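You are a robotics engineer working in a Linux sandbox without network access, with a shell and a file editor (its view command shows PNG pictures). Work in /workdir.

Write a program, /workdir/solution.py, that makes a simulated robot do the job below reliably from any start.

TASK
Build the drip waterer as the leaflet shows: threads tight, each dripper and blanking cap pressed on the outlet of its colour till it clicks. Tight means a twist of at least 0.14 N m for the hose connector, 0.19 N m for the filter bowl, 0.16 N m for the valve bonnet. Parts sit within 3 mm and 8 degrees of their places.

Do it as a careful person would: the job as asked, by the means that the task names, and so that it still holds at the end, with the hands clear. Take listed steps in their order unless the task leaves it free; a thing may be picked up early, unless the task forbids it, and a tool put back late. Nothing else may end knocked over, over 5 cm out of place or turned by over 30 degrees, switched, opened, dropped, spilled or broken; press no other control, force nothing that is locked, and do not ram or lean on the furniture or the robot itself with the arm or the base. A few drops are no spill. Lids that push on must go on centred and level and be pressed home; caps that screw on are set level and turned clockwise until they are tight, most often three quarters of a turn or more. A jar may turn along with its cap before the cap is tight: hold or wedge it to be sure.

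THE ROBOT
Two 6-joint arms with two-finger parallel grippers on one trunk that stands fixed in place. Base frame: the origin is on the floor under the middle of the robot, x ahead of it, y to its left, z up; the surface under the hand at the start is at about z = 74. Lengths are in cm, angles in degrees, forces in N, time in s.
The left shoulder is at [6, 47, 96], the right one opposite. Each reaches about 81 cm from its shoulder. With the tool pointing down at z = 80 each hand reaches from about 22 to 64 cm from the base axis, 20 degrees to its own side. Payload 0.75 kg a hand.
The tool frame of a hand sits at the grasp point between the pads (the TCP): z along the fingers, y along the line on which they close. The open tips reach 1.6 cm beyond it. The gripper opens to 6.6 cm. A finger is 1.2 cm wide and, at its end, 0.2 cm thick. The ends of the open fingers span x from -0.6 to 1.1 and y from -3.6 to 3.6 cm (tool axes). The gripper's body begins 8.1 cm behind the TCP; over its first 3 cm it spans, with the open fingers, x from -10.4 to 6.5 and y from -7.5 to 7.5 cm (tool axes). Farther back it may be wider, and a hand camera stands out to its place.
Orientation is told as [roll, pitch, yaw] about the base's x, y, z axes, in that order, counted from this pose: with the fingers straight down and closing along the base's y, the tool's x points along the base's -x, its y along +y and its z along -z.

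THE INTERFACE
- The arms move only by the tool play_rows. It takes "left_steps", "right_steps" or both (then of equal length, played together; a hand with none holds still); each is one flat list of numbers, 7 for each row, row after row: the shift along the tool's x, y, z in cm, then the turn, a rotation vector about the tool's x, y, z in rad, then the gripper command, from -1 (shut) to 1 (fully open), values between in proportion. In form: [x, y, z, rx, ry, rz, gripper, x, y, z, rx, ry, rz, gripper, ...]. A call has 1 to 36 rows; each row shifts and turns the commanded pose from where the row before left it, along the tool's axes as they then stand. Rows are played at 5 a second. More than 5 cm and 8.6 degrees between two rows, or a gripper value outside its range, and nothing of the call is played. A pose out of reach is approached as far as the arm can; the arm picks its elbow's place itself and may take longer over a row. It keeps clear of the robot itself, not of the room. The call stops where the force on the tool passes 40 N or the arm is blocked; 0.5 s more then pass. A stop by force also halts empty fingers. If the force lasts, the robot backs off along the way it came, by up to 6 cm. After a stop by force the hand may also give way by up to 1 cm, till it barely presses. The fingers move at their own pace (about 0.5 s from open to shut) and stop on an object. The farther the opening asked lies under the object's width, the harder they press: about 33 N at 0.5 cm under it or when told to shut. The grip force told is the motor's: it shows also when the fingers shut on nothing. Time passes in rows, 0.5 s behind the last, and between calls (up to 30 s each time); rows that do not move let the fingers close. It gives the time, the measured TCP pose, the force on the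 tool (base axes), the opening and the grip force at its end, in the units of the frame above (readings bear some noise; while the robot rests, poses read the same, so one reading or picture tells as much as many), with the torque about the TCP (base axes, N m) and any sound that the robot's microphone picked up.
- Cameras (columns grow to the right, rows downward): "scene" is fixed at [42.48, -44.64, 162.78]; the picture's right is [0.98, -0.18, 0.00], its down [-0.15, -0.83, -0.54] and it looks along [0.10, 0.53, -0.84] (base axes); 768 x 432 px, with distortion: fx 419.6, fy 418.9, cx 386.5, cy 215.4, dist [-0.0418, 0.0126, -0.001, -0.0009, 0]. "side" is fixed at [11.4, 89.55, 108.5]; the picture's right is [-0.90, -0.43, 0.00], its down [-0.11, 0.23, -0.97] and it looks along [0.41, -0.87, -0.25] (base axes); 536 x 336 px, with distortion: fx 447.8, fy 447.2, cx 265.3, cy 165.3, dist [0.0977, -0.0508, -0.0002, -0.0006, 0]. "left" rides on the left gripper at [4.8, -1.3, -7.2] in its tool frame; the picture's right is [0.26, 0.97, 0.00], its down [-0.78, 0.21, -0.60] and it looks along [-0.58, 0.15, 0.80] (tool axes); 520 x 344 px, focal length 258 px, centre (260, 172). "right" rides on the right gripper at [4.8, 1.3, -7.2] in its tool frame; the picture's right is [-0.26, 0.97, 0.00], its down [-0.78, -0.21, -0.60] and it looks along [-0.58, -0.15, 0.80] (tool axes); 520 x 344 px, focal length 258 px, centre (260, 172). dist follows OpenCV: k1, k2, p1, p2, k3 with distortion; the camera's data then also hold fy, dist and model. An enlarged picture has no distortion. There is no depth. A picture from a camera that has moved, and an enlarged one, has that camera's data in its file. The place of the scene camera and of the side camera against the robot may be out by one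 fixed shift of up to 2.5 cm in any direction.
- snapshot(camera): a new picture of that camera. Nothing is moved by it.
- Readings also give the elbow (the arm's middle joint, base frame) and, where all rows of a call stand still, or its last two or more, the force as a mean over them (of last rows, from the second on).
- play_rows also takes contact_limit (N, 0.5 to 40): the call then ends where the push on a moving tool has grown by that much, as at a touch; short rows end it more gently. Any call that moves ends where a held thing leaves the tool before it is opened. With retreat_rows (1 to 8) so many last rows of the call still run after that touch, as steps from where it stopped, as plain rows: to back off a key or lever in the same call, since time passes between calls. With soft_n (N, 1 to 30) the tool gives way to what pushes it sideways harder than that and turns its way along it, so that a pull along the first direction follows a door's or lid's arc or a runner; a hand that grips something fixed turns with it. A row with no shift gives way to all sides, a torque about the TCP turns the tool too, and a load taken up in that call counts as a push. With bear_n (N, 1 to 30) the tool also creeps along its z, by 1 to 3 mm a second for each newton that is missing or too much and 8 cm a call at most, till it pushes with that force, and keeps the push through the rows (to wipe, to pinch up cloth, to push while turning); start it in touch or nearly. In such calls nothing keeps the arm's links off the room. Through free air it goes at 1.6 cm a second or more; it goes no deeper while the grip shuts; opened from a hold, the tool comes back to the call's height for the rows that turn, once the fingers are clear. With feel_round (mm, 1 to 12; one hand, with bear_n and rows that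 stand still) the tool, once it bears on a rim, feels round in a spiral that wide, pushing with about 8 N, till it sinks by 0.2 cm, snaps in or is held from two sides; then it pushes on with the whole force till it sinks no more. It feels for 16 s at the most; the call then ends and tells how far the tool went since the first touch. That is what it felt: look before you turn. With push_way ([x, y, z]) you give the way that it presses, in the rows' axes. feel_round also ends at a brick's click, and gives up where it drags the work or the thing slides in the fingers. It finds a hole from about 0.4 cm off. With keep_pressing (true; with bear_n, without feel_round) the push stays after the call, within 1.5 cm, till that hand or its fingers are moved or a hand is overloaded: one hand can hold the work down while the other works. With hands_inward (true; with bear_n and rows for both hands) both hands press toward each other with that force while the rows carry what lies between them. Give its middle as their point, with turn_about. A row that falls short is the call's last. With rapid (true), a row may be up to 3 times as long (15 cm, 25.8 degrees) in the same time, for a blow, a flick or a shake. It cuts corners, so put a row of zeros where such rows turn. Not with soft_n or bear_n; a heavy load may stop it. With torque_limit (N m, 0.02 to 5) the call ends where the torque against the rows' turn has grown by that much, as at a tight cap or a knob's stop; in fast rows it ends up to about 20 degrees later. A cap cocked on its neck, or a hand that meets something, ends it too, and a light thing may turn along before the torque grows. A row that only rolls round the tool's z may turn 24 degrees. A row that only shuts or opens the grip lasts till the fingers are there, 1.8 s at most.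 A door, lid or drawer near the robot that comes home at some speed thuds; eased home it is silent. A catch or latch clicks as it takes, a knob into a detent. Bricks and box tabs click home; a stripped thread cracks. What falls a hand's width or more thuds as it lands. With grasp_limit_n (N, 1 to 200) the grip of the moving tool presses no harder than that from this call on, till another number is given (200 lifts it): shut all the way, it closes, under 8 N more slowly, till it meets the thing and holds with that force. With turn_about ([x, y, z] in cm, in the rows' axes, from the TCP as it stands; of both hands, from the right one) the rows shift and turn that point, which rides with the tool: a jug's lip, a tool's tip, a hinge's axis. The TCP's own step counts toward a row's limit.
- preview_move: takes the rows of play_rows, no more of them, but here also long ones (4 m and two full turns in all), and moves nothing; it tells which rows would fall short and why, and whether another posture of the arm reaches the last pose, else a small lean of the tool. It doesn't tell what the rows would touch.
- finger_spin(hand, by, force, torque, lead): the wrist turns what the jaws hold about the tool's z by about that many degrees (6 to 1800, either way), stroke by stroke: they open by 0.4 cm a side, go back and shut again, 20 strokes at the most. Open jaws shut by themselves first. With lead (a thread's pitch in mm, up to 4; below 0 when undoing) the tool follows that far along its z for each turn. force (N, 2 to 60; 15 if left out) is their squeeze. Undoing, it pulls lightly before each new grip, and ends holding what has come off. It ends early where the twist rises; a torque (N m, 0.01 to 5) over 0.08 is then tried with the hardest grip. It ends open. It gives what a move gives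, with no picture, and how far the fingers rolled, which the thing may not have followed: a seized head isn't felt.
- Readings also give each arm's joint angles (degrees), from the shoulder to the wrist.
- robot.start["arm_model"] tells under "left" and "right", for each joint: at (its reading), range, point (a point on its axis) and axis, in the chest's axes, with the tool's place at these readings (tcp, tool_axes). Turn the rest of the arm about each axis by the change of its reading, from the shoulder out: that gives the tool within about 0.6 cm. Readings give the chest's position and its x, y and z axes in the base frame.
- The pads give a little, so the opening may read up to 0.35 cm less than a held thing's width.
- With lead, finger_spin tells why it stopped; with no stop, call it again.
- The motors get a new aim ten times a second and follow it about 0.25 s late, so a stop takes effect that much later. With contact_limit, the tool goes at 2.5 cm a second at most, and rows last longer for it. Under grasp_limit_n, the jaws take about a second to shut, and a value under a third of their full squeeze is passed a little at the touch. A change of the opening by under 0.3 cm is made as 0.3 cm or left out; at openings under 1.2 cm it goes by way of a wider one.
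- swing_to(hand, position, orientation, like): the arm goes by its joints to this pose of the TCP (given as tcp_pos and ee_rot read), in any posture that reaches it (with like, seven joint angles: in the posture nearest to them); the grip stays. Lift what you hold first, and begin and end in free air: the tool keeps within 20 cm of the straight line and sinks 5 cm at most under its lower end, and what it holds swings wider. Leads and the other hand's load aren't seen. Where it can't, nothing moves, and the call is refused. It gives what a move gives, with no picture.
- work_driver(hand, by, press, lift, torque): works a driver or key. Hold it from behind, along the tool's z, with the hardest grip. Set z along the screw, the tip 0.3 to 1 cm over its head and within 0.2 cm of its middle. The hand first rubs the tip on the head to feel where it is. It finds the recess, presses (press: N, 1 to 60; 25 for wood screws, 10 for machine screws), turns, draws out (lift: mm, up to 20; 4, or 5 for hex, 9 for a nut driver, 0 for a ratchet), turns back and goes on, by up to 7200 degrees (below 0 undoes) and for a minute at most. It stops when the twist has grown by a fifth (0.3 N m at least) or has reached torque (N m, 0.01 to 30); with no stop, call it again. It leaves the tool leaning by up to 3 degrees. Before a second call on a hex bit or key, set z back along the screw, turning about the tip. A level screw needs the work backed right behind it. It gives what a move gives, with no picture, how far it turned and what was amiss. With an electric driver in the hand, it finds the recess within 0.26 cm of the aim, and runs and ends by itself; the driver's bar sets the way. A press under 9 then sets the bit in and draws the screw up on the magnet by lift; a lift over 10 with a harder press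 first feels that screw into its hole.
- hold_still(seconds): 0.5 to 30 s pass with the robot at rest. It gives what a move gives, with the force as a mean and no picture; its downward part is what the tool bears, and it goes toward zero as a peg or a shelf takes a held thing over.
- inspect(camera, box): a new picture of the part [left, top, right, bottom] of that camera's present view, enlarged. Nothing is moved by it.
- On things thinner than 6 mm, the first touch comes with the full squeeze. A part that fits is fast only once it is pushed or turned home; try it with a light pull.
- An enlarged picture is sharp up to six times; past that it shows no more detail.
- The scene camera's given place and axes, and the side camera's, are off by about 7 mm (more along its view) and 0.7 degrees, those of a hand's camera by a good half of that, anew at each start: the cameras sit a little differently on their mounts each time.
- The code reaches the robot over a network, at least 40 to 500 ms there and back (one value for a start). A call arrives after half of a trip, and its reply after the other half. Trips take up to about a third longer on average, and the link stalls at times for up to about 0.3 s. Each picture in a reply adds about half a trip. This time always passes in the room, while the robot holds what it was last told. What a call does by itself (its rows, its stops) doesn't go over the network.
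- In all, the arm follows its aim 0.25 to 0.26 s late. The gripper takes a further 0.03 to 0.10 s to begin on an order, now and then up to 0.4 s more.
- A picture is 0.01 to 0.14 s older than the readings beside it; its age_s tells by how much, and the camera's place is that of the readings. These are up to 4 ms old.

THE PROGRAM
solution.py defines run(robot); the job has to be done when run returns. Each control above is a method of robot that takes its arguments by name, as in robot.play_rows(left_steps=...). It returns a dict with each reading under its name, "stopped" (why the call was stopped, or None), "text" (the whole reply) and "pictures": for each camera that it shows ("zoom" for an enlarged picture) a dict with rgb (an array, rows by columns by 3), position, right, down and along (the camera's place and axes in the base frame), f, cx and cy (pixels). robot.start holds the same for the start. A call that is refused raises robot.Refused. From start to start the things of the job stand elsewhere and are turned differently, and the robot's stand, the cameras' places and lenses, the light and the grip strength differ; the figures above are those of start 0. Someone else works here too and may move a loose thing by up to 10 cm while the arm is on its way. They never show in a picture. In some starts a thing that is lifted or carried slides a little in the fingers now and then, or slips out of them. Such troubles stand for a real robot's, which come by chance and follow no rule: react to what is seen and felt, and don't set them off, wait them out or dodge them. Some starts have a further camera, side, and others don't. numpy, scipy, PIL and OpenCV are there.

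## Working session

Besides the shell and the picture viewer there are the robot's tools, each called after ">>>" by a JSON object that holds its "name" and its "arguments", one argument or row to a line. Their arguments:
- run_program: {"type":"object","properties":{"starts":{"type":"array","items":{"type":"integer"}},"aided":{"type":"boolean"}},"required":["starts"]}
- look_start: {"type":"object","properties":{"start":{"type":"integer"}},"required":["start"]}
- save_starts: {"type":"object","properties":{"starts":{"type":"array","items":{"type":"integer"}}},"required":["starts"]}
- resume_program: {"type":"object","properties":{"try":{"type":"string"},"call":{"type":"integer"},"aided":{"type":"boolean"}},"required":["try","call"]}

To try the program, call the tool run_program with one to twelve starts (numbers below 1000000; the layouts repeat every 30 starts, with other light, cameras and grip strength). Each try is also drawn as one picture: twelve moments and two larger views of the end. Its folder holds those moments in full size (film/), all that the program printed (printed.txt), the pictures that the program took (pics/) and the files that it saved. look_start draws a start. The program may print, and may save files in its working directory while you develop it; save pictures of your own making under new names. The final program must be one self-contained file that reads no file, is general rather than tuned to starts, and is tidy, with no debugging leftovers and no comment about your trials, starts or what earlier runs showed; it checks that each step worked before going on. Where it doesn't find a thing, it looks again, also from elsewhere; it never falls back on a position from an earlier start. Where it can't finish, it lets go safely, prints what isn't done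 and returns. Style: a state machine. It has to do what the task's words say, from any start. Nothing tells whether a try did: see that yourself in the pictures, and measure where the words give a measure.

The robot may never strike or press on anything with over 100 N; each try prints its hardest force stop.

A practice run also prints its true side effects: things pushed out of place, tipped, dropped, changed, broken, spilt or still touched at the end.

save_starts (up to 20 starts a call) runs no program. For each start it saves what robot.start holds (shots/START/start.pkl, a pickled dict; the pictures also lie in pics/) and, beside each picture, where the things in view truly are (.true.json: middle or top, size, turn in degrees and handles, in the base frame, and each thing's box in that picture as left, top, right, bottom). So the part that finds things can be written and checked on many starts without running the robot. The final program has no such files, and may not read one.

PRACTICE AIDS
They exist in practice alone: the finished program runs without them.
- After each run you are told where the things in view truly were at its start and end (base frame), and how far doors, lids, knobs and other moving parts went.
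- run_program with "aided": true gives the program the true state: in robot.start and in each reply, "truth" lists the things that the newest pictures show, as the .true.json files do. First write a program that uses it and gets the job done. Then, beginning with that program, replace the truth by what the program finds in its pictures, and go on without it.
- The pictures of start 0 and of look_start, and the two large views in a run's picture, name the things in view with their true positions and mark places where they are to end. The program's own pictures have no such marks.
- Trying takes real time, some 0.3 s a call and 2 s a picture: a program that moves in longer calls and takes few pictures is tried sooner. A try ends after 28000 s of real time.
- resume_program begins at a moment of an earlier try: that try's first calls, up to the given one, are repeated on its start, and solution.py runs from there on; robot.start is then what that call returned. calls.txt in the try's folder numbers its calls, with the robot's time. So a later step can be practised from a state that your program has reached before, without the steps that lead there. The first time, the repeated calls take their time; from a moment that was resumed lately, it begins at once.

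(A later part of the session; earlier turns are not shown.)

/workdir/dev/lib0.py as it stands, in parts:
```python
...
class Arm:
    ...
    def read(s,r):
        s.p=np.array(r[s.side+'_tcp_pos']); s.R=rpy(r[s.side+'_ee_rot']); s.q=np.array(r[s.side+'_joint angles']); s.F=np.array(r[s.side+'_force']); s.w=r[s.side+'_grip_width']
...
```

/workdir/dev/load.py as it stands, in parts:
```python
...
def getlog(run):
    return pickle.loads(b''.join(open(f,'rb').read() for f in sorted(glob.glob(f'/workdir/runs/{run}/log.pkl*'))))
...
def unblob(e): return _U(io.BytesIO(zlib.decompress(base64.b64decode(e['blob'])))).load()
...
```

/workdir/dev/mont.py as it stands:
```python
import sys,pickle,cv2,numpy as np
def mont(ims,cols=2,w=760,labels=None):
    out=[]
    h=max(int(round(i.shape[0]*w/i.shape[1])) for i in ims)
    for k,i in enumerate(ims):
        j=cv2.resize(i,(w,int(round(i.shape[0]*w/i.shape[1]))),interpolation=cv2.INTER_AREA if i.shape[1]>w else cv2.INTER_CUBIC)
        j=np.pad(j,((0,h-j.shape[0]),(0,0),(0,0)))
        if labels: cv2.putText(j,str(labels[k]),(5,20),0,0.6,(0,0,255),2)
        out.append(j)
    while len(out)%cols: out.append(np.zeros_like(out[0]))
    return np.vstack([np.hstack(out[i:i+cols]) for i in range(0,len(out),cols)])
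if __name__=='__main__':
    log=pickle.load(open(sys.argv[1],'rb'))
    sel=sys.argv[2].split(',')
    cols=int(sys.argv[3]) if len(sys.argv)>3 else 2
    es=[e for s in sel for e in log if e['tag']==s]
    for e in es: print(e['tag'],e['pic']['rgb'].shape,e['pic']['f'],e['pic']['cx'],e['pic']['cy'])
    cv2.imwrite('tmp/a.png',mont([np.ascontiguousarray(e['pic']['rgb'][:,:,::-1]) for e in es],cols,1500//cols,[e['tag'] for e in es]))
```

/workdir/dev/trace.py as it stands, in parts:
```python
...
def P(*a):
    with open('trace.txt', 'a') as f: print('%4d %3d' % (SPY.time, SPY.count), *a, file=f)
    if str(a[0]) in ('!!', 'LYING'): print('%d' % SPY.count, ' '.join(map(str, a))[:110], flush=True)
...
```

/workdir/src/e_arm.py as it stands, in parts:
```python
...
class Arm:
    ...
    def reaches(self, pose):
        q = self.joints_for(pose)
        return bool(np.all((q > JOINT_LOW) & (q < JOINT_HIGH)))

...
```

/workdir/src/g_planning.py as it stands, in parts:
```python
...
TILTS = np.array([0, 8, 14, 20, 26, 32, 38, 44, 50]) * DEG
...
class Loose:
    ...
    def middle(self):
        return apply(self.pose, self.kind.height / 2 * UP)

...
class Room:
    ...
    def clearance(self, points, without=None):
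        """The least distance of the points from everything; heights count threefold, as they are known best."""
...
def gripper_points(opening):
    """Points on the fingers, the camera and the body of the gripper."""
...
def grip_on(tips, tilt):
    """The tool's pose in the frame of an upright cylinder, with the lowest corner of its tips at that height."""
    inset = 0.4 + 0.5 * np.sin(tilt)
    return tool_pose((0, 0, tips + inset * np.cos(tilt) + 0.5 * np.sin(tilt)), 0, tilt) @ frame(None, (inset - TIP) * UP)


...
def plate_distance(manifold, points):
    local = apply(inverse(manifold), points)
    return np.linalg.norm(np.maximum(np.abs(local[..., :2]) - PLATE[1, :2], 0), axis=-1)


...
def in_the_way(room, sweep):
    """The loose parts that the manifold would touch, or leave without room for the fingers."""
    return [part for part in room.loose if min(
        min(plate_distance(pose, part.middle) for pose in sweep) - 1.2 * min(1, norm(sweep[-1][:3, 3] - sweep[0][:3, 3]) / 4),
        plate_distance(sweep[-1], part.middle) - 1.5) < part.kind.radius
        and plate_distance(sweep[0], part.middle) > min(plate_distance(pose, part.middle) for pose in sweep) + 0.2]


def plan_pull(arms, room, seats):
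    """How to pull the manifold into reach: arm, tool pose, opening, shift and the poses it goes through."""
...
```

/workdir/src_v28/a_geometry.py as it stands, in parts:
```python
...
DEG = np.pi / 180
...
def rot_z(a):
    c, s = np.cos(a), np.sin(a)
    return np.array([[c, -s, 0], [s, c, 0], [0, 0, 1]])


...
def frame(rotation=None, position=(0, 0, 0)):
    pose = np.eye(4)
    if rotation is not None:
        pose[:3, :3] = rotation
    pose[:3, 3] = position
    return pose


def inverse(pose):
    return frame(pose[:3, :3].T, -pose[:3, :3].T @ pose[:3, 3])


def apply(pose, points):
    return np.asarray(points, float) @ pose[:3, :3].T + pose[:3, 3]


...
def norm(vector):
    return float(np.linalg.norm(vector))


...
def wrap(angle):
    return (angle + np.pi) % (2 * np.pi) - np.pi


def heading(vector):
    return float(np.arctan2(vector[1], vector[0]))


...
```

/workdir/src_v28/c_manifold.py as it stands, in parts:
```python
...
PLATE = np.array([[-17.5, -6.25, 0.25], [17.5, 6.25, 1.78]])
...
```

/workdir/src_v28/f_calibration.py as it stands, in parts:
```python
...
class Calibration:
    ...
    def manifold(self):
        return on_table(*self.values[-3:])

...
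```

>>> {"name": "run_program", "arguments": {
  "starts": [51,122,125,128,134,139,140,142,143,146],
  "aided": true
}}

```text
start 51: the program ran to its end; ended at 1143 s after 748 calls; force stops 0; side effects: none; picture: runs/032_start51/film.png
truly, at the start (base frame, cm): drip manifold middle [58.1, 10.0, 77.5], turned -96.0 degrees; filter screen middle [57.0, 41.5, 76.6], turned -105.0 degrees; valve piston middle [67.6, 34.1, 75.7], turned -108.0 degrees; valve spring middle [59.5, 30.8, 75.0], turned -109.0 degrees; filter bowl middle [54.4, 49.4, 77.1], turned -71.0 degrees; valve bonnet middle [76.9, 52.4, 76.5], turned -111.0 degrees; hose connector middle [44.2, 32.3, 76.1], turned -77.0 degrees; blue dripper middle [49.6, -18.3, 75.5], turned -83.0 degrees; yellow dripper middle [57.2, -16.1, 75.5], turned -96.0 degrees; green dripper middle [48.3, -24.9, 75.5], turned -111.0 degrees; red dripper middle [64.4, -23.4, 75.5], turned -101.0 degrees; blanking cap middle [61.6, -17.3, 74.9], turned -116.0 degrees; blanking cap middle [57.7, -23.0, 74.9], turned -65.0 degrees
truly, at the end (base frame, cm): drip manifold middle [46.9, 8.0, 77.5], turned -88.0 degrees; filter screen middle [46.6, 16.0, 82.4], turned -135.0 degrees; valve piston middle [46.8, 9.2, 81.5], turned -146.0 degrees; valve spring middle [46.8, 9.2, 83.2], turned -158.0 degrees; filter bowl middle [46.6, 16.0, 82.9], turned -118.0 degrees; valve bonnet middle [76.9, 52.4, 76.5], turned -111.0 degrees; hose connector middle [44.2, 32.3, 76.1], turned -77.0 degrees; blue dripper middle [49.6, -18.3, 75.5], turned -83.0 degrees; yellow dripper middle [57.2, -16.1, 75.5], turned -96.0 degrees; green dripper middle [48.3, -24.9, 75.5], turned -111.0 degrees; red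 dripper middle [64.4, -23.4, 75.5], turned -101.0 degrees; blanking cap middle [61.6, -17.3, 74.9], turned -116.0 degrees; blanking cap middle [57.7, -23.0, 74.9], turned -65.0 degrees
745 !! survey  GiveUp the valve bonnet can't be found
Not finished: the valve bonnet can't be found. Not done: valve bonnet, hose connector, blue dripper, yellow dripper, green dripper, red dripper, blanking cap, blanking cap.
left: 8 {'states': 89, 'surveys': 9, 'vain surveys': 6, 'pulls': 1}

start 122: the program ran to its end; ended at 1926 s after 999 calls; force stops 0; side effects: none; picture: runs/032_start122/film.png
truly, at the start (base frame, cm): drip manifold middle [51.2, 9.6, 77.5], turned -89.0 degrees; filter screen middle [37.3, 35.7, 76.6], turned -84.0 degrees; valve piston middle [67.4, 31.6, 75.7], turned -56.0 degrees; valve spring middle [54.5, 41.6, 75.0], turned -55.0 degrees; filter bowl middle [52.9, 49.8, 77.1], turned -105.0 degrees; valve bonnet middle [65.1, 51.5, 76.5], turned -92.0 degrees; hose connector middle [46.9, 37.0, 76.1], turned -118.0 degrees; blue dripper middle [59.4, -22.1, 75.5], turned -108.0 degrees; yellow dripper middle [48.2, -13.4, 75.5], turned -118.0 degrees; green dripper middle [47.6, -28.2, 75.5], turned -120.0 degrees; red dripper middle [41.5, -11.4, 75.5], turned -67.0 degrees; blanking cap middle [55.8, -17.4, 74.9], turned -102.0 degrees; blanking cap middle [55.2, -31.0, 74.9], turned -73.0 degrees
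truly, at the end (base frame, cm): drip manifold middle [41.9, 9.9, 77.5], turned -79.0 degrees; filter screen middle [40.4, 17.7, 82.4], turned -109.0 degrees; valve piston middle [41.7, 11.1, 81.5], turned -54.0 degrees; valve spring middle [41.7, 11.1, 83.2], turned -93.0 degrees; filter bowl middle [40.4, 17.8, 82.9], turned -151.0 degrees; valve bonnet middle [41.7, 11.1, 82.4], turned -146.0 degrees; hose connector middle [39.0, 24.4, 82.0], turned -157.0 degrees; blue dripper middle [45.5, 5.5, 81.4], turned -79.0 degrees; yellow dripper middle [47.3, -3.5, 81.4], turned -110.0 degrees; green dripper middle [41.3, 0.0, 81.4], turned -90.0 degrees; red dripper middle [42.2, -4.5, 81.4], turned -112.0 degrees; blanking cap middle [40.4, 4.5, 80.7], turned -66.0 degrees; blanking cap middle [46.4, 1.0, 80.7], turned -39.0 degrees
left: 0 {'states': 123, 'surveys': 2, 'pulls': 1}

start 125: the program ran to its end; ended at 1618 s after 939 calls; force stops 0; side effects: none; picture: runs/032_start125/film.png
truly, at the start (base frame, cm): drip manifold middle [55.1, 17.4, 77.5], turned -101.0 degrees; filter screen middle [49.0, 54.0, 76.6], turned -68.0 degrees; valve piston middle [55.4, 45.4, 75.7], turned -60.0 degrees; valve spring middle [55.8, 39.5, 75.0], turned -98.0 degrees; filter bowl middle [52.1, 63.6, 77.1], turned -115.0 degrees; valve bonnet middle [60.9, 60.9, 76.5], turned -122.0 degrees; hose connector middle [45.2, 46.5, 76.1], turned -122.0 degrees; blue dripper middle [64.7, -4.9, 75.5], turned -109.0 degrees; yellow dripper middle [38.6, 0.7, 75.5], turned -102.0 degrees; green dripper middle [62.4, -23.6, 75.5], turned -63.0 degrees; red dripper middle [36.7, -6.0, 75.5], turned -91.0 degrees; blanking cap middle [49.8, -3.7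, 74.9], turned -76.0 degrees; blanking cap middle [55.6, -20.7, 74.9], turned -110.0 degrees
truly, at the end (base frame, cm): drip manifold middle [42.9, 7.5, 77.5], turned -94.0 degrees; filter screen middle [43.4, 15.5, 82.4], turned -124.0 degrees; valve piston middle [42.9, 8.7, 81.5], turned -102.0 degrees; valve spring middle [42.9, 8.8, 83.2], turned -130.0 degrees; filter bowl middle [43.4, 15.5, 82.9], turned 178.0 degrees; valve bonnet middle [43.0, 8.7, 82.4], turned 71.0 degrees; hose connector middle [43.8, 22.3, 82.0], turned 170.0 degrees; blue dripper middle [45.2, 2.4, 81.4], turned -109.0 degrees; yellow dripper middle [44.6, -6.8, 81.4], turned -114.0 degrees; green dripper middle [39.7, -1.9, 81.4], turned -19.0 degrees; red dripper middle [34.6, -6.0, 75.5], turned -94.0 degrees; blanking cap middle [55.2, -29.5, 74.9], turned -102.0 degrees; blanking cap middle [55.6, -20.7, 74.9], turned -110.0 degrees
935 !! choose blue dripper GiveUp there is no room to take the red dripper
Not finished: there is no room to take the red dripper. Not done: red dripper, blanking cap, blanking cap.
left: 3 {'states': 103, 'surveys': 2, 'moves': 3, 'pulls': 1}

start 128: the program ran to its end; ended at 1896 s after 1055 calls; force stops 0; side effects: none; picture: runs/032_start128/film.png
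truly, at the start (base frame, cm): drip manifold middle [56.4, 9.0, 77.5], turned -88.0 degrees; filter screen middle [63.2, 46.2, 76.6], turned -56.0 degrees; valve piston middle [54.9, 35.6, 75.7], turned -73.0 degrees; valve spring middle [45.7, 37.4, 75.0], turned -96.0 degrees; filter bowl middle [37.8, 50.1, 77.1], turned -92.0 degrees; valve bonnet middle [54.7, 53.9, 76.5], turned -115.0 degrees; hose connector middle [43.4, 30.5, 76.1], turned -119.0 degrees; blue dripper middle [44.1, -21.9, 75.5], turned -84.0 degrees; yellow dripper middle [39.2, -4.8, 75.5], turned -104.0 degrees; green dripper middle [52.0, -28.1, 75.5], turned -78.0 degrees; red dripper middle [61.9, -24.9, 75.5], turned -71.0 degrees; blanking cap middle [62.3, -14.7, 74.9], turned -109.0 degrees; blanking cap middle [57.4, -25.6, 74.9], turned -77.0 degrees
truly, at the end (base frame, cm): drip manifold middle [45.0, 5.1, 77.5], turned -57.0 degrees; filter screen middle [40.6, 11.8, 82.4], turned -102.0 degrees; valve piston middle [44.3, 6.1, 81.5], turned -102.0 degrees; valve spring middle [44.3, 6.2, 83.2], turned -114.0 degrees; filter bowl middle [40.6, 11.8, 82.9], turned -155.0 degrees; valve bonnet middle [44.3, 6.1, 82.4], turned -177.0 degrees; hose connector middle [36.9, 17.5, 82.0], turned -154.0 degrees; blue dripper middle [49.9, 2.4, 81.4], turned -37.0 degrees; yellow dripper middle [54.9, -5.4, 81.4], turned -117.0 degrees; green dripper middle [48.0, -4.3, 81.4], turned -54.0 degrees; red dripper middle [50.5, -8.2, 81.4], turned -32.0 degrees; blanking cap middle [52.4, -1.5, 80.7], turned -84.0 degrees; blanking cap middle [45.5, -0.5, 80.7], turned -40.0 degrees
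left: 0 {'states': 130, 'surveys': 2, 'pulls': 2}

start 134: the program ran to its end; ended at 1810 s after 1118 calls; force stops 0; side effects: none; picture: runs/032_start134/film.png
truly, at the start (base frame, cm): drip manifold middle [60.2, 9.1, 77.5], turned -88.0 degrees; filter screen middle [45.5, 42.8, 76.6], turned -117.0 degrees; valve piston middle [54.5, 32.9, 75.7], turned -56.0 degrees; valve spring middle [50.9, 43.1, 75.0], turned -72.0 degrees; filter bowl middle [47.5, 51.5, 77.1], turned -76.0 degrees; valve bonnet middle [63.8, 41.8, 76.5], turned -69.0 degrees; hose connector middle [39.8, 32.7, 76.1], turned -129.0 degrees; blue dripper middle [63.4, -21.4, 75.5], turned -118.0 degrees; yellow dripper middle [40.5, -4.6, 75.5], turned -72.0 degrees; green dripper middle [50.2, -17.5, 75.5], turned -88.0 degrees; red dripper middle [52.3, -26.7, 75.5], turned -63.0 degrees; blanking cap middle [45.8, -10.8, 74.9], turned -66.0 degrees; blanking cap middle [52.1, -21.9, 74.9], turned -111.0 degrees
truly, at the end (base frame, cm): drip manifold middle [45.1, 7.0, 77.5], turned -76.0 degrees; filter screen middle [43.2, 14.7, 82.4], turned -150.0 degrees; valve piston middle [44.8, 8.1, 81.5], turned -81.0 degrees; valve spring middle [44.8, 8.1, 83.2], turned -112.0 degrees; filter bowl middle [43.2, 14.7, 82.9], turned -116.0 degrees; valve bonnet middle [44.8, 8.1, 82.4], turned -114.0 degrees; hose connector middle [41.6, 21.4, 82.0], turned -167.0 degrees; blue dripper middle [48.8, 2.7, 81.4], turned -81.0 degrees; yellow dripper middle [51.0, -6.2, 81.4], turned -82.0 degrees; green dripper middle [44.8, -3.0, 81.4], turned -113.0 degrees; red dripper middle [45.9, -7.4, 81.4], turned -52.0 degrees; blanking cap middle [49.9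, -1.7, 80.7], turned -69.0 degrees; blanking cap middle [43.7, 1.5, 80.7], turned -96.0 degrees
left: 0 {'states': 131, 'surveys': 1, 'moves': 2, 'pulls': 1}

start 139: the program ran to its end; ended at 1618 s after 932 calls; force stops 0; side effects: none; picture: runs/032_start139/film.png
truly, at the start (base frame, cm): drip manifold middle [51.7, 12.9, 77.5], turned -79.0 degrees; filter screen middle [37.3, 38.6, 76.6], turned -60.0 degrees; valve piston middle [69.4, 32.3, 75.7], turned -63.0 degrees; valve spring middle [49.7, 34.1, 75.0], turned -116.0 degrees; filter bowl middle [52.2, 52.1, 77.1], turned -128.0 degrees; valve bonnet middle [68.6, 40.1, 76.5], turned -80.0 degrees; hose connector middle [45.0, 35.2, 76.1], turned -101.0 degrees; blue dripper middle [45.9, -16.7, 75.5], turned -85.0 degrees; yellow dripper middle [40.6, -13.2, 75.5], turned -94.0 degrees; green dripper middle [59.2, -21.8, 75.5], turned -98.0 degrees; red dripper middle [49.1, -27.8, 75.5], turned -124.0 degrees; blanking cap middle [60.7, -9.7, 74.9], turned -116.0 degrees; blanking cap middle [54.8, -35.3, 74.9], turned -104.0 degrees
truly, at the end (base frame, cm): drip manifold middle [43.1, 8.8, 77.5], turned -72.0 degrees; filter screen middle [40.6, 16.4, 82.4], turned -84.0 degrees; valve piston middle [42.7, 9.9, 81.5], turned -136.0 degrees; valve spring middle [42.6, 10.0, 83.2], turned -151.0 degrees; filter bowl middle [40.6, 16.5, 82.9], turned 176.0 degrees; valve bonnet middle [42.7, 10.0, 82.4], turned -121.0 degrees; hose connector middle [38.6, 22.9, 82.0], turned -143.0 degrees; blue dripper middle [47.1, 4.9, 81.4], turned -90.0 degrees; yellow dripper middle [49.9, -3.9, 81.4], turned -88.0 degrees; green dripper middle [43.5, -1.1, 81.4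], turned -66.0 degrees; red dripper middle [44.9, -5.5, 81.4], turned -91.0 degrees; blanking cap middle [48.5, 0.5, 80.7], turned -112.0 degrees; blanking cap middle [42.1, 3.3, 80.7], turned -65.0 degrees
left: 0 {'states': 113, 'surveys': 1, 'pulls': 1}

start 140: the program ran to its end; ended at 1742 s after 952 calls; force stops 0; side effects: none; picture: runs/032_start140/film.png
truly, at the start (base frame, cm): drip manifold middle [58.4, 6.4, 77.5], turned -100.0 degrees; filter screen middle [50.5, 34.8, 76.6], turned -79.0 degrees; valve piston middle [59.0, 29.1, 75.7], turned -81.0 degrees; valve spring middle [61.4, 41.6, 75.0], turned -59.0 degrees; filter bowl middle [42.1, 39.7, 77.1], turned -76.0 degrees; valve bonnet middle [63.8, 46.7, 76.5], turned -68.0 degrees; hose connector middle [42.2, 29.6, 76.1], turned -117.0 degrees; blue dripper middle [65.7, -22.8, 75.5], turned -121.0 degrees; yellow dripper middle [37.4, -12.0, 75.5], turned -61.0 degrees; green dripper middle [41.3, -18.0, 75.5], turned -123.0 degrees; red dripper middle [60.7, -25.9, 75.5], turned -72.0 degrees; blanking cap middle [59.8, -15.9, 74.9], turned -102.0 degrees; blanking cap middle [71.2, -27.9, 74.9], turned -61.0 degrees
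truly, at the end (base frame, cm): drip manifold middle [45.3, 6.1, 77.5], turned -71.0 degrees; filter screen middle [42.7, 13.6, 82.4], turned -103.0 degrees; valve piston middle [45.0, 7.2, 81.5], turned -49.0 degrees; valve spring middle [45.0, 7.2, 83.2], turned -123.0 degrees; filter bowl middle [42.7, 13.6, 82.9], turned -117.0 degrees; valve bonnet middle [44.9, 7.2, 82.4], turned -111.0 degrees; hose connector middle [40.5, 20.1, 82.0], turned -128.0 degrees; blue dripper middle [49.4, 2.2, 81.4], turned -74.0 degrees; yellow dripper middle [52.5, -6.5, 81.4], turned -70.0 degrees; green dripper middle [46.0, -3.8, 81.4], turned -115.0 degrees; red dripper middle [47.6, -8.2, 81.4], turned -31.0 degrees; blanking cap middle [44.5, 0.5, 80.7], turned -59.0 degrees; blanking cap middle [51.0, -2.1, 80.7], turned -42.0 degrees
left: 0 {'states': 115, 'surveys': 1, 'pulls': 1}

start 142: the program ran to its end; ended at 1566 s after 950 calls; force stops 0; side effects: none; picture: runs/032_start142/film.png
truly, at the start (base frame, cm): drip manifold middle [53.4, 6.4, 77.5], turned -111.0 degrees; filter screen middle [46.7, 30.6, 76.6], turned -92.0 degrees; valve piston middle [59.8, 30.7, 75.7], turned -77.0 degrees; valve spring middle [59.6, 40.8, 75.0], turned -73.0 degrees; filter bowl middle [39.5, 39.8, 77.1], turned -80.0 degrees; valve bonnet middle [59.5, 49.1, 76.5], turned -101.0 degrees; hose connector middle [39.4, 33.6, 76.1], turned -87.0 degrees; blue dripper middle [66.2, -25.7, 75.5], turned -100.0 degrees; yellow dripper middle [48.7, -15.3, 75.5], turned -122.0 degrees; green dripper middle [50.3, -31.5, 75.5], turned -117.0 degrees; red dripper middle [53.4, -21.5, 75.5], turned -88.0 degrees; blanking cap middle [62.2, -17.2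, 74.9], turned -95.0 degrees; blanking cap middle [61.5, -29.4, 74.9], turned -121.0 degrees
truly, at the end (base frame, cm): drip manifold middle [46.6, 9.1, 77.5], turned -102.0 degrees; filter screen middle [48.3, 16.9, 82.4], turned -104.0 degrees; valve piston middle [46.8, 10.3, 81.5], turned -20.0 degrees; valve spring middle [46.8, 10.3, 83.2], turned -31.0 degrees; filter bowl middle [48.3, 16.9, 82.9], turned -79.0 degrees; valve bonnet middle [46.8, 10.3, 82.4], turned -167.0 degrees; hose connector middle [49.7, 23.6, 82.0], turned -146.0 degrees; blue dripper middle [48.0, 3.7, 81.4], turned -67.0 degrees; yellow dripper middle [46.0, -5.3, 81.4], turned -112.0 degrees; green dripper middle [41.9, 0.3, 81.4], turned -92.0 degrees; red dripper middle [41.0, -4.2, 81.4], turned -66.0 degrees; blanking cap middle [47.0, -0.8, 80.7], turned -64.0 degrees; blanking cap middle [42.9, 4.8, 80.7], turned -64.0 degrees
left: 0 {'states': 123, 'surveys': 2, 'pulls': 1}

start 143: the program ran to its end; ended at 1647 s after 999 calls; force stops 0; side effects: none; picture: runs/032_start143/film.png
truly, at the start (base frame, cm): drip manifold middle [59.6, 10.1, 77.5], turned -105.0 degrees; filter screen middle [49.9, 39.2, 76.6], turned -76.0 degrees; valve piston middle [56.9, 37.9, 75.7], turned -108.0 degrees; valve spring middle [58.8, 45.4, 75.0], turned -89.0 degrees; filter bowl middle [64.2, 43.4, 77.1], turned -99.0 degrees; valve bonnet middle [54.7, 54.4, 76.5], turned -88.0 degrees; hose connector middle [42.2, 35.9, 76.1], turned -64.0 degrees; blue dripper middle [45.3, -11.2, 75.5], turned -89.0 degrees; yellow dripper middle [37.2, -8.8, 75.5], turned -79.0 degrees; green dripper middle [60.5, -23.6, 75.5], turned -121.0 degrees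; red dripper middle [62.4, -16.6, 75.5], turned -62.0 degrees; blanking cap middle [64.3, -12.0, 74.9], turned -69.0 degrees; blanking cap middle [56.3, -30.2, 74.9], turned -50.0 degrees
truly, at the end (base frame, cm): drip manifold middle [44.4, 6.6, 77.5], turned -80.0 degrees; filter screen middle [43.0, 14.5, 82.4], turned -104.0 degrees; valve piston middle [44.1, 7.8, 81.5], turned -142.0 degrees; valve spring middle [44.1, 7.8, 83.2], turned -131.0 degrees; filter bowl middle [43.0, 14.5, 82.9], turned -145.0 degrees; valve bonnet middle [44.2, 7.8, 82.4], turned -139.0 degrees; hose connector middle [41.9, 21.2, 82.0], turned -45.0 degrees; blue dripper middle [47.8, 2.1, 81.4], turned -81.0 degrees; yellow dripper middle [49.3, -6.9, 81.4], turned -58.0 degrees; green dripper middle [43.4, -3.3, 81.4], turned -84.0 degrees; red dripper middle [44.2, -7.8, 81.4], turned -34.0 degrees; blanking cap middle [48.5, -2.4, 80.7], turned -73.0 degrees; blanking cap middle [42.6, 1.3, 80.7], turned -22.0 degrees
left: 0 {'states': 126, 'surveys': 1, 'moves': 1, 'pulls': 1}

start 146: the program ran to its end; ended at 1499 s after 989 calls; force stops 0; side effects: none; picture: runs/032_start146/film.png
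truly, at the start (base frame, cm): drip manifold middle [49.4, 15.0, 77.5], turned -86.0 degrees; filter screen middle [55.1, 40.6, 76.6], turned -98.0 degrees; valve piston middle [63.3, 40.8, 75.7], turned -96.0 degrees; valve spring middle [53.4, 50.9, 75.0], turned -125.0 degrees; filter bowl middle [40.2, 54.9, 77.1], turned -57.0 degrees; valve bonnet middle [68.5, 54.6, 76.5], turned -116.0 degrees; hose connector middle [36.2, 27.8, 76.1], turned -130.0 degrees; blue dripper middle [64.0, -14.6, 75.5], turned -129.0 degrees; yellow dripper middle [36.4, -4.5, 75.5], turned -71.0 degrees; green dripper middle [39.8, -14.6, 75.5], turned -73.0 degrees; red dripper middle [48.7, -12.0, 75.5], turned -92.0 degrees; blanking cap middle [56.8, -11.9, 74.9], turned -61.0 degrees; blanking cap middle [51.5, -20.6, 74.9], turned -85.0 degrees; drip waterer leaflet middle [80.6, 14.1, 87.3], turned -78.0 degrees
truly, at the end (base frame, cm): drip manifold middle [43.0, 8.6, 77.5], turned -82.0 degrees; filter screen middle [42.0, 16.5, 82.4], turned -137.0 degrees; valve piston middle [42.9, 9.8, 81.5], turned -97.0 degrees; valve spring middle [42.9, 9.9, 83.2], turned -173.0 degrees; filter bowl middle [41.9, 16.5, 82.9], turned -105.0 degrees; valve bonnet middle [42.9, 9.8, 82.4], turned -148.0 degrees; hose connector middle [41.0, 23.3, 82.0], turned -169.0 degrees; blue dripper middle [46.3, 4.0, 81.4], turned -97.0 degrees; yellow dripper middle [47.6, -5.1, 81.4], turned -38.0 degrees; green dripper middle [41.8, -1.2, 81.4], turned -63.0 degrees; red dripper middle [42.4, -5.8, 81.4], turned -144.0 degrees; blanking cap middle [46.9, -0.5, 80.7], turned -35.0 degrees; blanking cap middle [41.1, 3.3, 80.7], turned -57.0 degrees
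left: 0 {'states': 123, 'surveys': 1, 'moves': 1, 'pulls': 1}
```

```bash
cd /workdir; for r in runs/032*; do echo $r $(grep -c examine $r/trace.txt) $(tail -1 $r/printed.txt); done
```

```text
runs/032_start122 4 left: 0 {'states': 123, 'surveys': 2, 'pulls': 1}
runs/032_start125 4 left: 3 {'states': 103, 'surveys': 2, 'moves': 3, 'pulls': 1}
runs/032_start128 4 left: 0 {'states': 130, 'surveys': 2, 'pulls': 2}
runs/032_start134 0 left: 0 {'states': 131, 'surveys': 1, 'moves': 2, 'pulls': 1}
runs/032_start139 0 left: 0 {'states': 113, 'surveys': 1, 'pulls': 1}
runs/032_start140 0 left: 0 {'states': 115, 'surveys': 1, 'pulls': 1}
runs/032_start142 6 left: 0 {'states': 123, 'surveys': 2, 'pulls': 1}
runs/032_start143 0 left: 0 {'states': 126, 'surveys': 1, 'moves': 1, 'pulls': 1}
runs/032_start146 2 left: 0 {'states': 123, 'surveys': 1, 'moves': 1, 'pulls': 1}
runs/032_start51 14 left: 8 {'states': 89, 'surveys': 9, 'vain surveys': 6, 'pulls': 1}
```

```bash
cd /workdir; grep -v 'carry >\|align >\|insert >\|take >\|check >\|screw >\|press >' runs/032_start51/trace.txt | cut -c1-210 | head -60; echo; grep -v 'carry >\|align >\|insert >\|check >\|screw >\|press >' runs/032_start125/trace.txt | cut -c1-230 | awk 'NR<26 || NR>52'
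```

```text
  91  64 calibrate > choose M [57.86  9.91] -95.8 lack 8.2 m141/165 m170/219 m233/313 m202/266 m200/256 m220/295 m198/270 m204/283 m179/246 m196/246 m165/209 m188/254 m125/143 m171/205 m172/204 m119/159 m152/17
  91  64 choose > survey 
 161 106 survey > choose  +spring@59,30:1.86 +bowl@54,49:1.83 +piston@67,34:1.74 +connector@44,32:1.71 +screen@56,41:1.70 / / / / / / / / / / +yellow@57,-16:1.78 +blue@49,-18:1.74 +green@48,-25:1.65 +cap@57,-23
 161 106 choose > pull 
 201 128 pull > relocate  set3:0.08 m97/110 F-12/8
 214 139 relocate > choose M [47.04  7.96] -89.3 lack -0.1 m167/189 m125/160 m146/164
 214 139 choose > approach filter screen -> seat tilt 0 az 0 at [56.89 41.5 ]
 227 148 approach > take  +bonnet@76,52:1.83 / s0.69
 288 194 choose > examine 
 288 194 examine > choose 
 288 194 choose > approach filter bowl -> seat tilt 0 az 0 at [54.3  49.41]
 300 203 approach > take  +bonnet@76,52:1.79 / s0.81
 428 267 choose > examine 
 428 267 examine > choose 
 428 267 choose > approach valve piston -> seat tilt 20 az 9 at [67.54 34.05]
 444 277 approach > take  / s0.96
 474 296 set_down > choose  s0.89 s0.89 set1:0.18
 474 296 choose > approach valve piston -> seat tilt 8 az 0 at [58.92 40.21]
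 487 306 approach > take  +bonnet@76,52:1.61 / s0.92
 521 329 set_down > choose  s0.88 s0.85 set1:0.11
 521 329 choose > examine 
 521 329 examine > choose 
 521 329 choose > approach valve piston -> seat tilt 0 az 0 at [54.94 38.12]
 534 339 approach > take  / s0.87
 563 360 set_down > choose  s0.88 s0.90 set1:0.20
 563 360 choose > approach valve piston -> seat tilt 0 az 0 at [55.   38.19]
 574 370 approach > take  / s0.84
 638 414 choose > approach valve spring -> seat tilt 0 az -70 at [59.39 30.71]
 653 424 approach > take  / s0.63
 665 430 choose > survey 
 722 468 survey > choose  / / / / / / / / +spring@56,25:1.63 /
 722 468 choose > examine 
 757 495 examine > choose  valve spring 4 views s0.84 tilt 0 h0 at [56.67 25.36 74.95] truth [([56.9, 25.4, 75.0], 0)]
 757 495 choose > approach valve spring -> seat tilt 0 az 20 at [56.67 25.36]
 779 505 approach > take  / s0.80
 848 553 choose > survey 
 871 569 survey > choose  / / / +bonnet@76,52:1.50 /
 871 569 choose > examine 
 871 569 examine > choose 
 871 569 choose > survey 
 891 584 survey > choose  / / / +bonnet@76,52:1.44 /
 891 584 choose > examine 
 891 584 examine > choose 
 891 584 choose > survey 
 915 602 survey > choose  / / / / +bonnet@76,52:1.29 /
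 915 602 choose > examine 
 915 602 examine > choose 
 915 602 choose > survey 
 975 640 survey > choose  / / / / / / / / / / /
 975 640 choose > survey 
1024 670 survey > choose  / / / / / / / / / /
1024 670 choose > survey 
1075 707 survey > choose  / / / / / / / / /
1075 707 choose > survey 
1135 745 !! survey  GiveUp the valve bonnet can't be found
1142 748 finish > None  / / / / / / / / / / /

  99  65 calibrate > choose M [55.16 17.3 ] -101.0 lack 11.3 m143/157 m174/210 m238/302 m233/283 m224/271 m207/244 m218/254 m195/261 m205/254 m172/206 m168/220 m230/288 m117/148 m173/213 m220/294 m173/215 m148/178 m212/248 m106/12
  99  65 choose > survey 
 160 102 survey > choose  +connector@45,46:1.79 +piston@55,45:1.74 +spring@55,39:1.70 / +bonnet@60,60:1.92 +bowl@52,63:1.86 / / / +screen@48,53:1.75 / +green@62,-23:1.61 +cap@55,-20:1.52 / +yellow@38,0:1.81 +blue@64,-4:1.78 / / / 
 160 102 choose > approach yellow dripper -> [ 47. -20.] tilt 0 az 0 at [38.55  0.68]
 174 111 approach > take  / s0.83
 191 120 take > set_down w 2.29 held-plan [0.01 0.   0.11] set4:0.09
 213 134 set_down > choose  s0.85 s0.85 set2:0.10
 213 134 choose > approach blanking cap -> [ 55. -30.] tilt 14 az 0 at [49.81 -3.79]
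 229 144 approach > take  / s0.86
 250 154 take > set_down w 1.79 held-plan [0.15 0.   0.29] set6:0.02
 269 167 set_down > choose  s0.88 s0.88 set1:0.32
 269 167 choose > pull 
 318 193 pull > relocate  set4:0.03 m71/74 F-12/9
 332 204 relocate > choose M [43.81  7.26] -96.1 lack -1.9 m157/186 m172/204 m138/160
 332 204 choose > approach filter screen -> seat tilt 0 az 0 at [48.94 53.91]
 344 212 approach > choose  / s0.00
 344 212 choose > examine 
 383 240 examine > choose  filter screen 4 views s0.03 tilt 90 h84 at [49.05 54.08 75.37] truth [([46.2, 59.2, 76.6], 0)]
 383 240 choose > survey 
 402 244 survey > choose  +screen@46,59:1.59 /
 402 244 choose > examine 
 442 271 examine > choose  filter screen 4 views s0.78 tilt 0 h0 at [46.34 59.22 76.6 ] truth [([46.2, 59.2, 76.6], 0)]
 442 271 choose > approach filter screen -> seat tilt 0 az 0 at [46.34 59.22]
 468 280 approach > take  / s0.72
 480 286 take > carry w 2.68 held-plan [-0.01  0.    0.02] set2:0.06
```

```bash
cd /workdir && tail -22 runs/032_start125/trace.txt | cut -c1-260; echo; sed -n '/^ 444 277/,/^ 665/p' runs/032_start51/trace.txt | cut -c1-260; grep -h -B3 -A2 'examine >' runs/032_start1{22,28,42,46}/trace.txt | cut -c1-200 | grep -v 'choose > examine'
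```

```text
1318 766 align > insert foot [ 0.17 -0.19  1.48] inhand [-0.18  0.01  0.29] [ 0.7 -0.2] F [1. 2. 2.] s0.74 m166/178 set4:0.08 s0.73 m129/140
1339 778 insert > press  comb4 [-0.24  0.07  1.48]>[-0.04 -0.02  0.69] s0.77 m94/99
1362 792 press > check  set3:0.06 F12/4 F19/7 F18/5*
1363 794 check > tick_off  m185/218 s0.70 seen [-0.08  0.07 -0.11]
1363 794 choose > approach yellow dripper -> seat tilt 0 az 0 at [ 46.96 -20.06]
1378 804 approach > take  / s0.76
1397 814 take > carry w 2.26 held-plan [-0.04  0.    0.02] set5:0.01
1404 817 carry > align 
1414 824 align > insert foot [ 0.18 -0.19  1.27] inhand [-0.01  0.01 -0.  ] [ 0.9 -0.2] F [-1. -0.  2.] s0.88 m124/137 set3:0.09 s0.88 m85/88
1434 836 insert > press  comb3 [-0.26  0.03  1.27]>[-0.01 -0.06  0.66] s0.85 m67/68
1464 855 press > check  set4:0.02 F16/0 F21/9 F22/3 F23/9*
1465 857 check > tick_off  m153/193 s0.73 seen [-0.06  0.08 -0.22]
1465 857 choose > approach blue dripper -> seat tilt 44 az 0 at [64.73 -4.92]
1479 867 approach > take  / s0.88
1492 874 take > carry w 2.29 held-plan [0.3  0.   0.12] set2:0.07
1498 877 carry > align 
1546 903 align > insert foot [ 0.05 -0.05  1.47] inhand [0.2  0.01 0.14] [-0.9  0.2] F [-1. -1.  2.] s0.77 m61/63 set2:0.05 s0.80 m64/65 set5:0.19 s0.80 m61/63 set5:0.04 s0.77 m63/65 set4:0.07 s0.80 m64/65
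1564 915 insert > press  comb2 [-0.07  0.01  1.47]>[-0.09 -0.03  0.56] s0.77 m37/37
1595 933 press > check  set5:0.07 F12/3 F14/3 F18/8 F18/13*
1596 935 check > tick_off  m17/17 s0.82 seen [-0.07  0.15 -0.11]
1596 935 !! choose blue dripper GiveUp there is no room to take the red dripper
1617 939 finish > None 

 444 277 approach > take  / s0.96
 457 284 take > carry w 1.71 held-plan [ 0.11 -0.    0.22] set3:0.07
 457 284 carry > set_down 
 474 296 set_down > choose  s0.89 s0.89 set1:0.18
 474 296 choose > approach valve piston -> seat tilt 8 az 0 at [58.92 40.21]
 487 306 approach > take  +bonnet@76,52:1.61 / s0.92
 504 316 take > carry w 1.71 held-plan [ 0.11 -0.    0.23] set4:0.09
 504 316 carry > set_down 
 521 329 set_down > choose  s0.88 s0.85 set1:0.11
 521 329 choose > examine 
 521 329 examine > choose 
 521 329 choose > approach valve piston -> seat tilt 0 az 0 at [54.94 38.12]
 534 339 approach > take  / s0.87
 546 346 take > carry w 1.71 held-plan [ 0.14 -0.    0.19] set2:0.07
 546 346 carry > set_down 
 563 360 set_down > choose  s0.88 s0.90 set1:0.20
 563 360 choose > approach valve piston -> seat tilt 0 az 0 at [55.   38.19]
 574 370 approach > take  / s0.84
 588 378 take > carry w 1.68 held-plan [ 0.11 -0.    0.15] set3:0.04
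 595 381 carry > align 
 624 399 align > insert foot [0.   0.07 1.5 ] inhand [ 0.09 -0.12  0.13] [0.2 0.2] F [ 2. -2.  3.] s0.83 m63/89 set4:0.09 s0.79 m55/74 set4:0.07 s0.81 m56/75 set2:0.06 s0.81 m57/73
 637 412 insert > check  s0.55 s0.64 m49/65
 638 414 check > tick_off  m60/80 s0.71 seen [-0.03 -0.03  0.04]
 638 414 choose > approach valve spring -> seat tilt 0 az -70 at [59.39 30.71]
 653 424 approach > take  / s0.63
 665 430 take > choose  set2:0.04
 193 105 choose > approach filter screen -> seat tilt 0 az 0 at [37.77 35.85]
 206 113 approach > choose  / s0.03
 254 141 examine > choose  filter screen 4 views s0.02 tilt 0 h0 at [37.22 35.97 76.6 ] truth [([40.3, 42.3, 76.6], 0)]
 254 141 choose > survey 
 275 145 survey > choose  +screen@40,42:1.77 /
 322 172 examine > choose  filter screen 4 views s0.77 tilt 0 h0 at [40.87 42.45 76.6 ] truth [([40.3, 42.3, 76.6], 0)]
 322 172 choose > approach filter screen -> seat tilt 0 az 0 at [40.87 42.45]
 352 181 approach > take  / s0.74
--
 692 392 choose > approach valve bonnet -> seat tilt 0 az 0 at [54.45 54.16]
 707 401 approach > choose  / s0.01
 750 429 examine > choose  valve bonnet 4 views s0.10 tilt 90 h77 at [54.14 53.73 75.81] truth [([53.0, 58.9, 76.5], 0)]
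 750 429 choose > survey 
 774 436 survey > choose  / +bonnet@52,59:1.76 /
 816 463 examine > choose  valve bonnet 4 views s0.89 tilt 0 h0 at [52.79 59.13 76.55] truth [([53.0, 58.9, 76.5], 0)]
 816 463 choose > approach valve bonnet -> seat tilt 0 az 0 at [52.79 59.13]
 840 472 approach > take  / s0.88
--
 470 282 choose > approach valve spring -> seat tilt 14 az 0 at [60.09 41.15]
 485 292 approach > choose  / s0.20
 525 320 examine > choose  valve spring 4 views s0.00 tilt 0 h0 at [60.05 41.15 74.95] truth [([59.1, 31.4, 75.0], 0)]
 525 320 choose > survey 
 541 324 survey > choose  +spring@59,31:1.66 /
 579 351 examine > choose  valve spring 4 views s0.85 tilt 0 h0 at [59.54 31.74 74.95] truth [([59.1, 31.4, 75.0], 0)]
 579 351 choose > approach valve spring -> seat tilt 0 az -70 at [59.54 31.74]
 605 361 approach > take  +spring@81,27:1.33 / s0.62
--
 655 395 insert > check  s0.72 m76/85
 656 397 check > tick_off  m96/120 s0.83 seen [-0.05 -0.12  0.15]
 656 397 examine > choose 
 656 397 choose > approach valve bonnet -> seat tilt 8 az 0 at [59.91 49.55]
 670 407 approach > take  / s0.88
--
 986 650 choose > approach green dripper -> seat tilt 0 az 0 at [ 39.89 -14.3 ]
 999 660 approach > choose  / s0.59
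1034 688 examine > choose  green dripper 4 views s0.80 tilt 0 h0 at [ 40.13 -14.3   75.55] truth [([39.8, -14.6, 75.5], 0)]
1034 688 choose > approach green dripper -> seat tilt 0 az 0 at [ 40.13 -14.3 ]
1056 698 approach > take  / s0.62
```

```bash
cd /workdir && sed -n 3p runs/032_start125/trace.txt | cut -c200-400; grep -h 'take > ' runs/032*/trace.txt | grep held-plan | sed 's/.*w \([0-9.]*\) held-plan \[\(.*\)\].*/\1 \2/' | awk '{k=sprintf("%.1f",$1); n[k]++; s[k]+=$4; q[k]+=$4*$4} END{for(k in n) print k,n[k],s[k]/n[k],sqrt(q[k]/n[k]-(s[k]/n[k])^2)}' | sort; python3 - <<'E'
exec(open('/workdir/dev/load.py').read())
log=getlog('032_start125');cs=[e for e in log if e['kind']=='check' and e['tag'].startswith('choose')]
for e in cs:
    job,_=unblob(e);r=[p for p in job.room.loose if p.kind.name=='red dripper']
    print(e['n'],job.room.manifold[:2,3],round(heading(job.room.manifold[:,0])/DEG,1),[(p.middle[:2],round(float(plate_distance(job.room.manifold,p.middle)),2)) for p in r],[t['centre'] for t in e['truth'] or [] if t['name'] in('red dripper','drip manifold')])
    if e['n']==167:
        plan=plan_pull(job.arms,job.room,[s.seat for s in job.steps]);print('  plan end',plan[-1][-1][:2,3],heading(plan[-1][-1][:,0])/DEG,[p.kind.name for p in in_the_way(job.room,plan[-1])],[round(float(plate_distance(P,r[0].middle)),1) for P in plan[-1]])
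arm=job.arms[1];part=r[0]
for tilt in TILTS:
    grip=grip_on(part.kind.tips,tilt);out=[]
    for yaw in np.arange(-60,61,10):
        pose=frame(rot_z(yaw*DEG),part.pose[:3,3])@grip
        out.append('%5.2f%s'%(job.room.clearance(apply(pose,gripper_points(3.8)),part),' ' if arm.reaches(pose) else '!'))
    print(round(tilt/DEG),*out)
E
```

```text
,0:1.81 +blue@64,-4:1.78 / / / / +red@36,-5:1.69 / +cap@49,-3:1.72 /
1.3 4 0.1725 0.0775806
1.4 7 0.207143 0.0897161
1.7 16 0.1325 0.0959492
1.8 18 0.114444 0.11524
2.2 2 0.105 0.035
2.3 36 0.0811111 0.0727163
2.7 10 0.119 0.0944934
3.1 1 0.11 0
3.2 9 0.143333 0.0659966
3.4 1 0.06 0
3.5 8 0.12875 0.0999297
4.6 5 0.102 0.0577581
4.7 5 0.092 0.0193907
65 [55.16 17.3 ] -101.0 [] [[55.1, 17.4, 77.5], [36.7, -6.0, 75.5]]
102 [55.16 17.3 ] -101.0 [(array([36.75, -5.91]), 11.49)] [[55.1, 17.4, 77.5], [36.7, -6.0, 75.5]]
134 [55.16 17.3 ] -101.0 [(array([36.75, -5.91]), 11.49)] [[55.1, 17.4, 77.5], [36.7, -6.0, 75.5]]
167 [55.16 17.3 ] -101.0 [(array([36.75, -5.91]), 11.49)] [[55.1, 17.4, 77.5], [36.7, -6.0, 75.5]]
  plan end [46.04  7.56] -83.94945948441126 [] [11.5, 10.7, 9.9, 9.2, 8.6, 7.9, 7.4, 6.9, 6.5, 6.2, 6.0, 5.7, 5.4, 5.1, 4.8, 4.4]
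204 [43.81  7.26] -96.1 [(array([36.75, -5.91]), 0.0)] [[43.6, 7.3, 77.5], [34.7, -6.0, 75.5]]
212 [43.81  7.26] -96.1 [(array([36.75, -5.91]), 0.0)] [[43.6, 7.3, 77.5], [34.7, -6.0, 75.5]]
240 [43.81  7.26] -96.1 [(array([36.75, -5.91]), 0.0)] [[43.6, 7.3, 77.5], [34.7, -6.0, 75.5]]
244 [43.81  7.26] -96.1 [(array([36.75, -5.91]), 0.0)] [[43.6, 7.3, 77.5], [34.7, -6.0, 75.5]]
271 [43.81  7.26] -96.1 [(array([36.75, -5.91]), 0.0)] [[43.6, 7.3, 77.5], [34.7, -6.0, 75.5]]
316 [43.8   7.26] -96.1 [(array([36.75, -5.91]), 0.0)] [[43.6, 7.3, 77.5], [34.7, -6.0, 75.5]]
389 [43.61  7.3 ] -95.3 [(array([36.75, -5.91]), 0.0)] [[43.4, 7.3, 77.5], [34.7, -6.0, 75.5]]
438 [43.61  7.29] -95.3 [(array([36.75, -5.91]), 0.0)] [[43.4, 7.3, 77.5], [34.7, -6.0, 75.5]]
484 [43.59  7.3 ] -95.3 [(array([36.75, -5.91]), 0.0)] [[43.4, 7.3, 77.5], [34.7, -6.0, 75.5]]
563 [43.29  7.46] -94.4 [(array([36.75, -5.91]), 0.0)] [[43.1, 7.5, 77.5], [34.6, -6.0, 75.5]]
735 [43.3   7.48] -94.4 [(array([36.75, -5.91]), 0.0)] [[42.9, 7.5, 77.5], [34.6, -6.0, 75.5]]
794 [43.15  7.53] -93.8 [(array([36.75, -5.91]), 0.0)] [[42.9, 7.5, 77.5], [34.6, -6.0, 75.5]]
857 [43.15  7.5 ] -93.8 [(array([36.75, -5.91]), 0.0)] [[42.9, 7.5, 77.5], [34.6, -6.0, 75.5]]
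935 [43.18  7.55] -93.9 [(array([36.75, -5.91]), 0.0)] [[42.9, 7.5, 77.5], [34.6, -6.0, 75.5]]
0 -3.50  -4.07  -3.81  -3.44  -2.97  -2.40  -1.95  -1.86  -2.13  -2.43  -2.81  -2.78  -3.05 
8 -3.62  -3.45  -3.43  -3.02  -2.52  -1.94  -1.57  -1.88  -2.09  -2.33  -2.54  -2.82  -2.91 
14 -3.46  -3.23  -2.92  -2.70  -2.17  -1.67  -1.58  -1.86  -2.13  -2.37  -2.58  -2.63  -2.70 
20 -3.30  -3.04  -2.68  -2.37  -2.03  -1.69  -1.60  -1.91  -2.18  -2.31  -2.31  -2.55  -2.73 
26 -3.15  -2.84  -2.45  -2.05  -2.01  -1.74  -1.65  -1.96  -2.01  -2.05  -2.31  -2.61  -2.73 
32 -2.99  -2.65  -2.28  -2.00  -1.72  -1.72  -1.71  -1.72  -1.85  -2.11  -2.36! -2.60! -2.60!
38 -2.84  -2.47  -2.35  -2.07  -1.76  -1.45  -1.45  -1.69  -1.93  -2.18  -2.42! -2.47! -2.65!
44 -2.69! -2.36  -2.35  -2.15  -1.84  -1.50  -1.42  -1.72  -2.01  -2.25! -2.35! -2.49! -2.70!
50 -2.64! -2.44  -2.24  -2.22  -1.92  -1.58  -1.50  -1.80  -2.08! -2.24! -2.29! -2.59! -2.75!
```

```bash
cd /workdir && cat > tmp/pulls.py <<'E'
exec(open('/workdir/dev/load.py').read())
import os
out=[]
for run in sorted(os.listdir('runs')):
    if run[:3]<sys.argv[1] or not os.path.exists(f'runs/{run}/log.pkl'): continue
    T=open(f'runs/{run}/trace.txt').read().split('\n');ns=[int(l.split()[1]) for l in T if 'choose > pull' in l]
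    if not ns: continue
    log=getlog(run);cs=[e for e in log if e['kind']=='check' and e['tag'].startswith('choose')]
    for i,e in enumerate(cs[:-1]):
        if e['n'] in ns and cs[i+1]['n']>e['n']:
            job,_=unblob(cs[i+1]);arm,pose,opening,shift,sweep=job.pull_plan;M=job.room.manifold;h=apply(inverse(sweep[0]),pose[:3,3])
            y=lambda P:heading(P[:,0])/DEG
            corners=PLATE[1]*[(1,1,0),(1,-1,0),(-1,1,0),(-1,-1,0)]
            print(run[4:],arm.side[0],'h',h.round(1),'len',len(sweep)-1,'way %d'%(wrap(heading(shift)-heading(sweep[0][:,0]))/DEG),'turn plan %.1f got %.1f'%(y(sweep[-1])-y(sweep[0]),y(M)-y(sweep[0])),'handle err',(apply(M,h)-apply(sweep[-1],h))[:2].round(1),'corner err %.1f'%np.linalg.norm(apply(M,corners)-apply(sweep[-1],corners),axis=1).max())
E
python3 tmp/pulls.py 025; python3 - <<'E'
exec(open('/workdir/dev/load.py').read())
log=getlog('032_start125');e=[e for e in log if e['kind']=='check' and e['tag'].startswith('choose')][-1];job,_=unblob(e)
arm=job.arms[1];part=[p for p in job.room.loose if p.kind.name=='red dripper'][0];part.pose[:2,3]=(34.85,-6);print(plate_distance(job.room.manifold,part.middle))
for tilt in TILTS[:6]:
    grip=grip_on(part.kind.tips,tilt);out=[]
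    for yaw in np.arange(-30,31,10):
        pose=frame(rot_z(yaw*DEG),part.pose[:3,3])@grip
        out.append('%5.2f%s'%(job.room.clearance(apply(pose,gripper_points(3.8)),part),' ' if arm.reaches(pose) else '!'))
    print(round(tilt/DEG),*out)
E
```

```text
start18 l h [-1.5  0.   6. ] len 20 way -73 turn plan 11.5 got 11.6 handle err [4.5 4.2] corner err 6.2
start18 l h [-1.2  0.   5.9] len 6 way -85 turn plan 3.5 got 5.8 handle err [-0.7 -0.7] corner err 1.7
start18 l h [-14.8   0.    5.9] len 3 way 88 turn plan -5.4 got -5.6 handle err [0.2 0. ] corner err 0.2
start37 l h [-1.5 -0.1  6. ] len 15 way -75 turn plan 8.6 got 7.4 handle err [0.1 0. ] corner err 0.4
start51 l h [-1.5 -0.1  6. ] len 11 way -74 turn plan 6.3 got 6.5 handle err [-0.1 -0. ] corner err 0.2
1.1344948829502073
0 -1.95  -1.45  -0.84  -0.56  -0.82  -1.01  -1.11 
8 -1.12  -0.89  -0.26   0.03  -0.26  -0.54  -0.78 
14 -0.80  -0.38   0.14   0.23  -0.16  -0.40  -0.68 
20 -0.48  -0.17   0.17   0.26  -0.09  -0.42  -0.70 
26 -0.50  -0.19   0.15   0.23  -0.11  -0.44  -0.72 
32 -0.52  -0.23   0.10   0.17  -0.17  -0.47  -0.73 Traceback (most recent call last):
  File "/workdir/tmp/pulls.py", line 6, in <module>
    T=open(f'runs/{run}/trace.txt').read().split('\n');ns=[int(l.split()[1]) for l in T if 'choose > pull' in l]
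      ~~~~^^^^^^^^^^^^^^^^^^^^^^^^^
FileNotFoundError: [Errno 2] No such file or directory: 'runs/030_start48/trace.txt'
```

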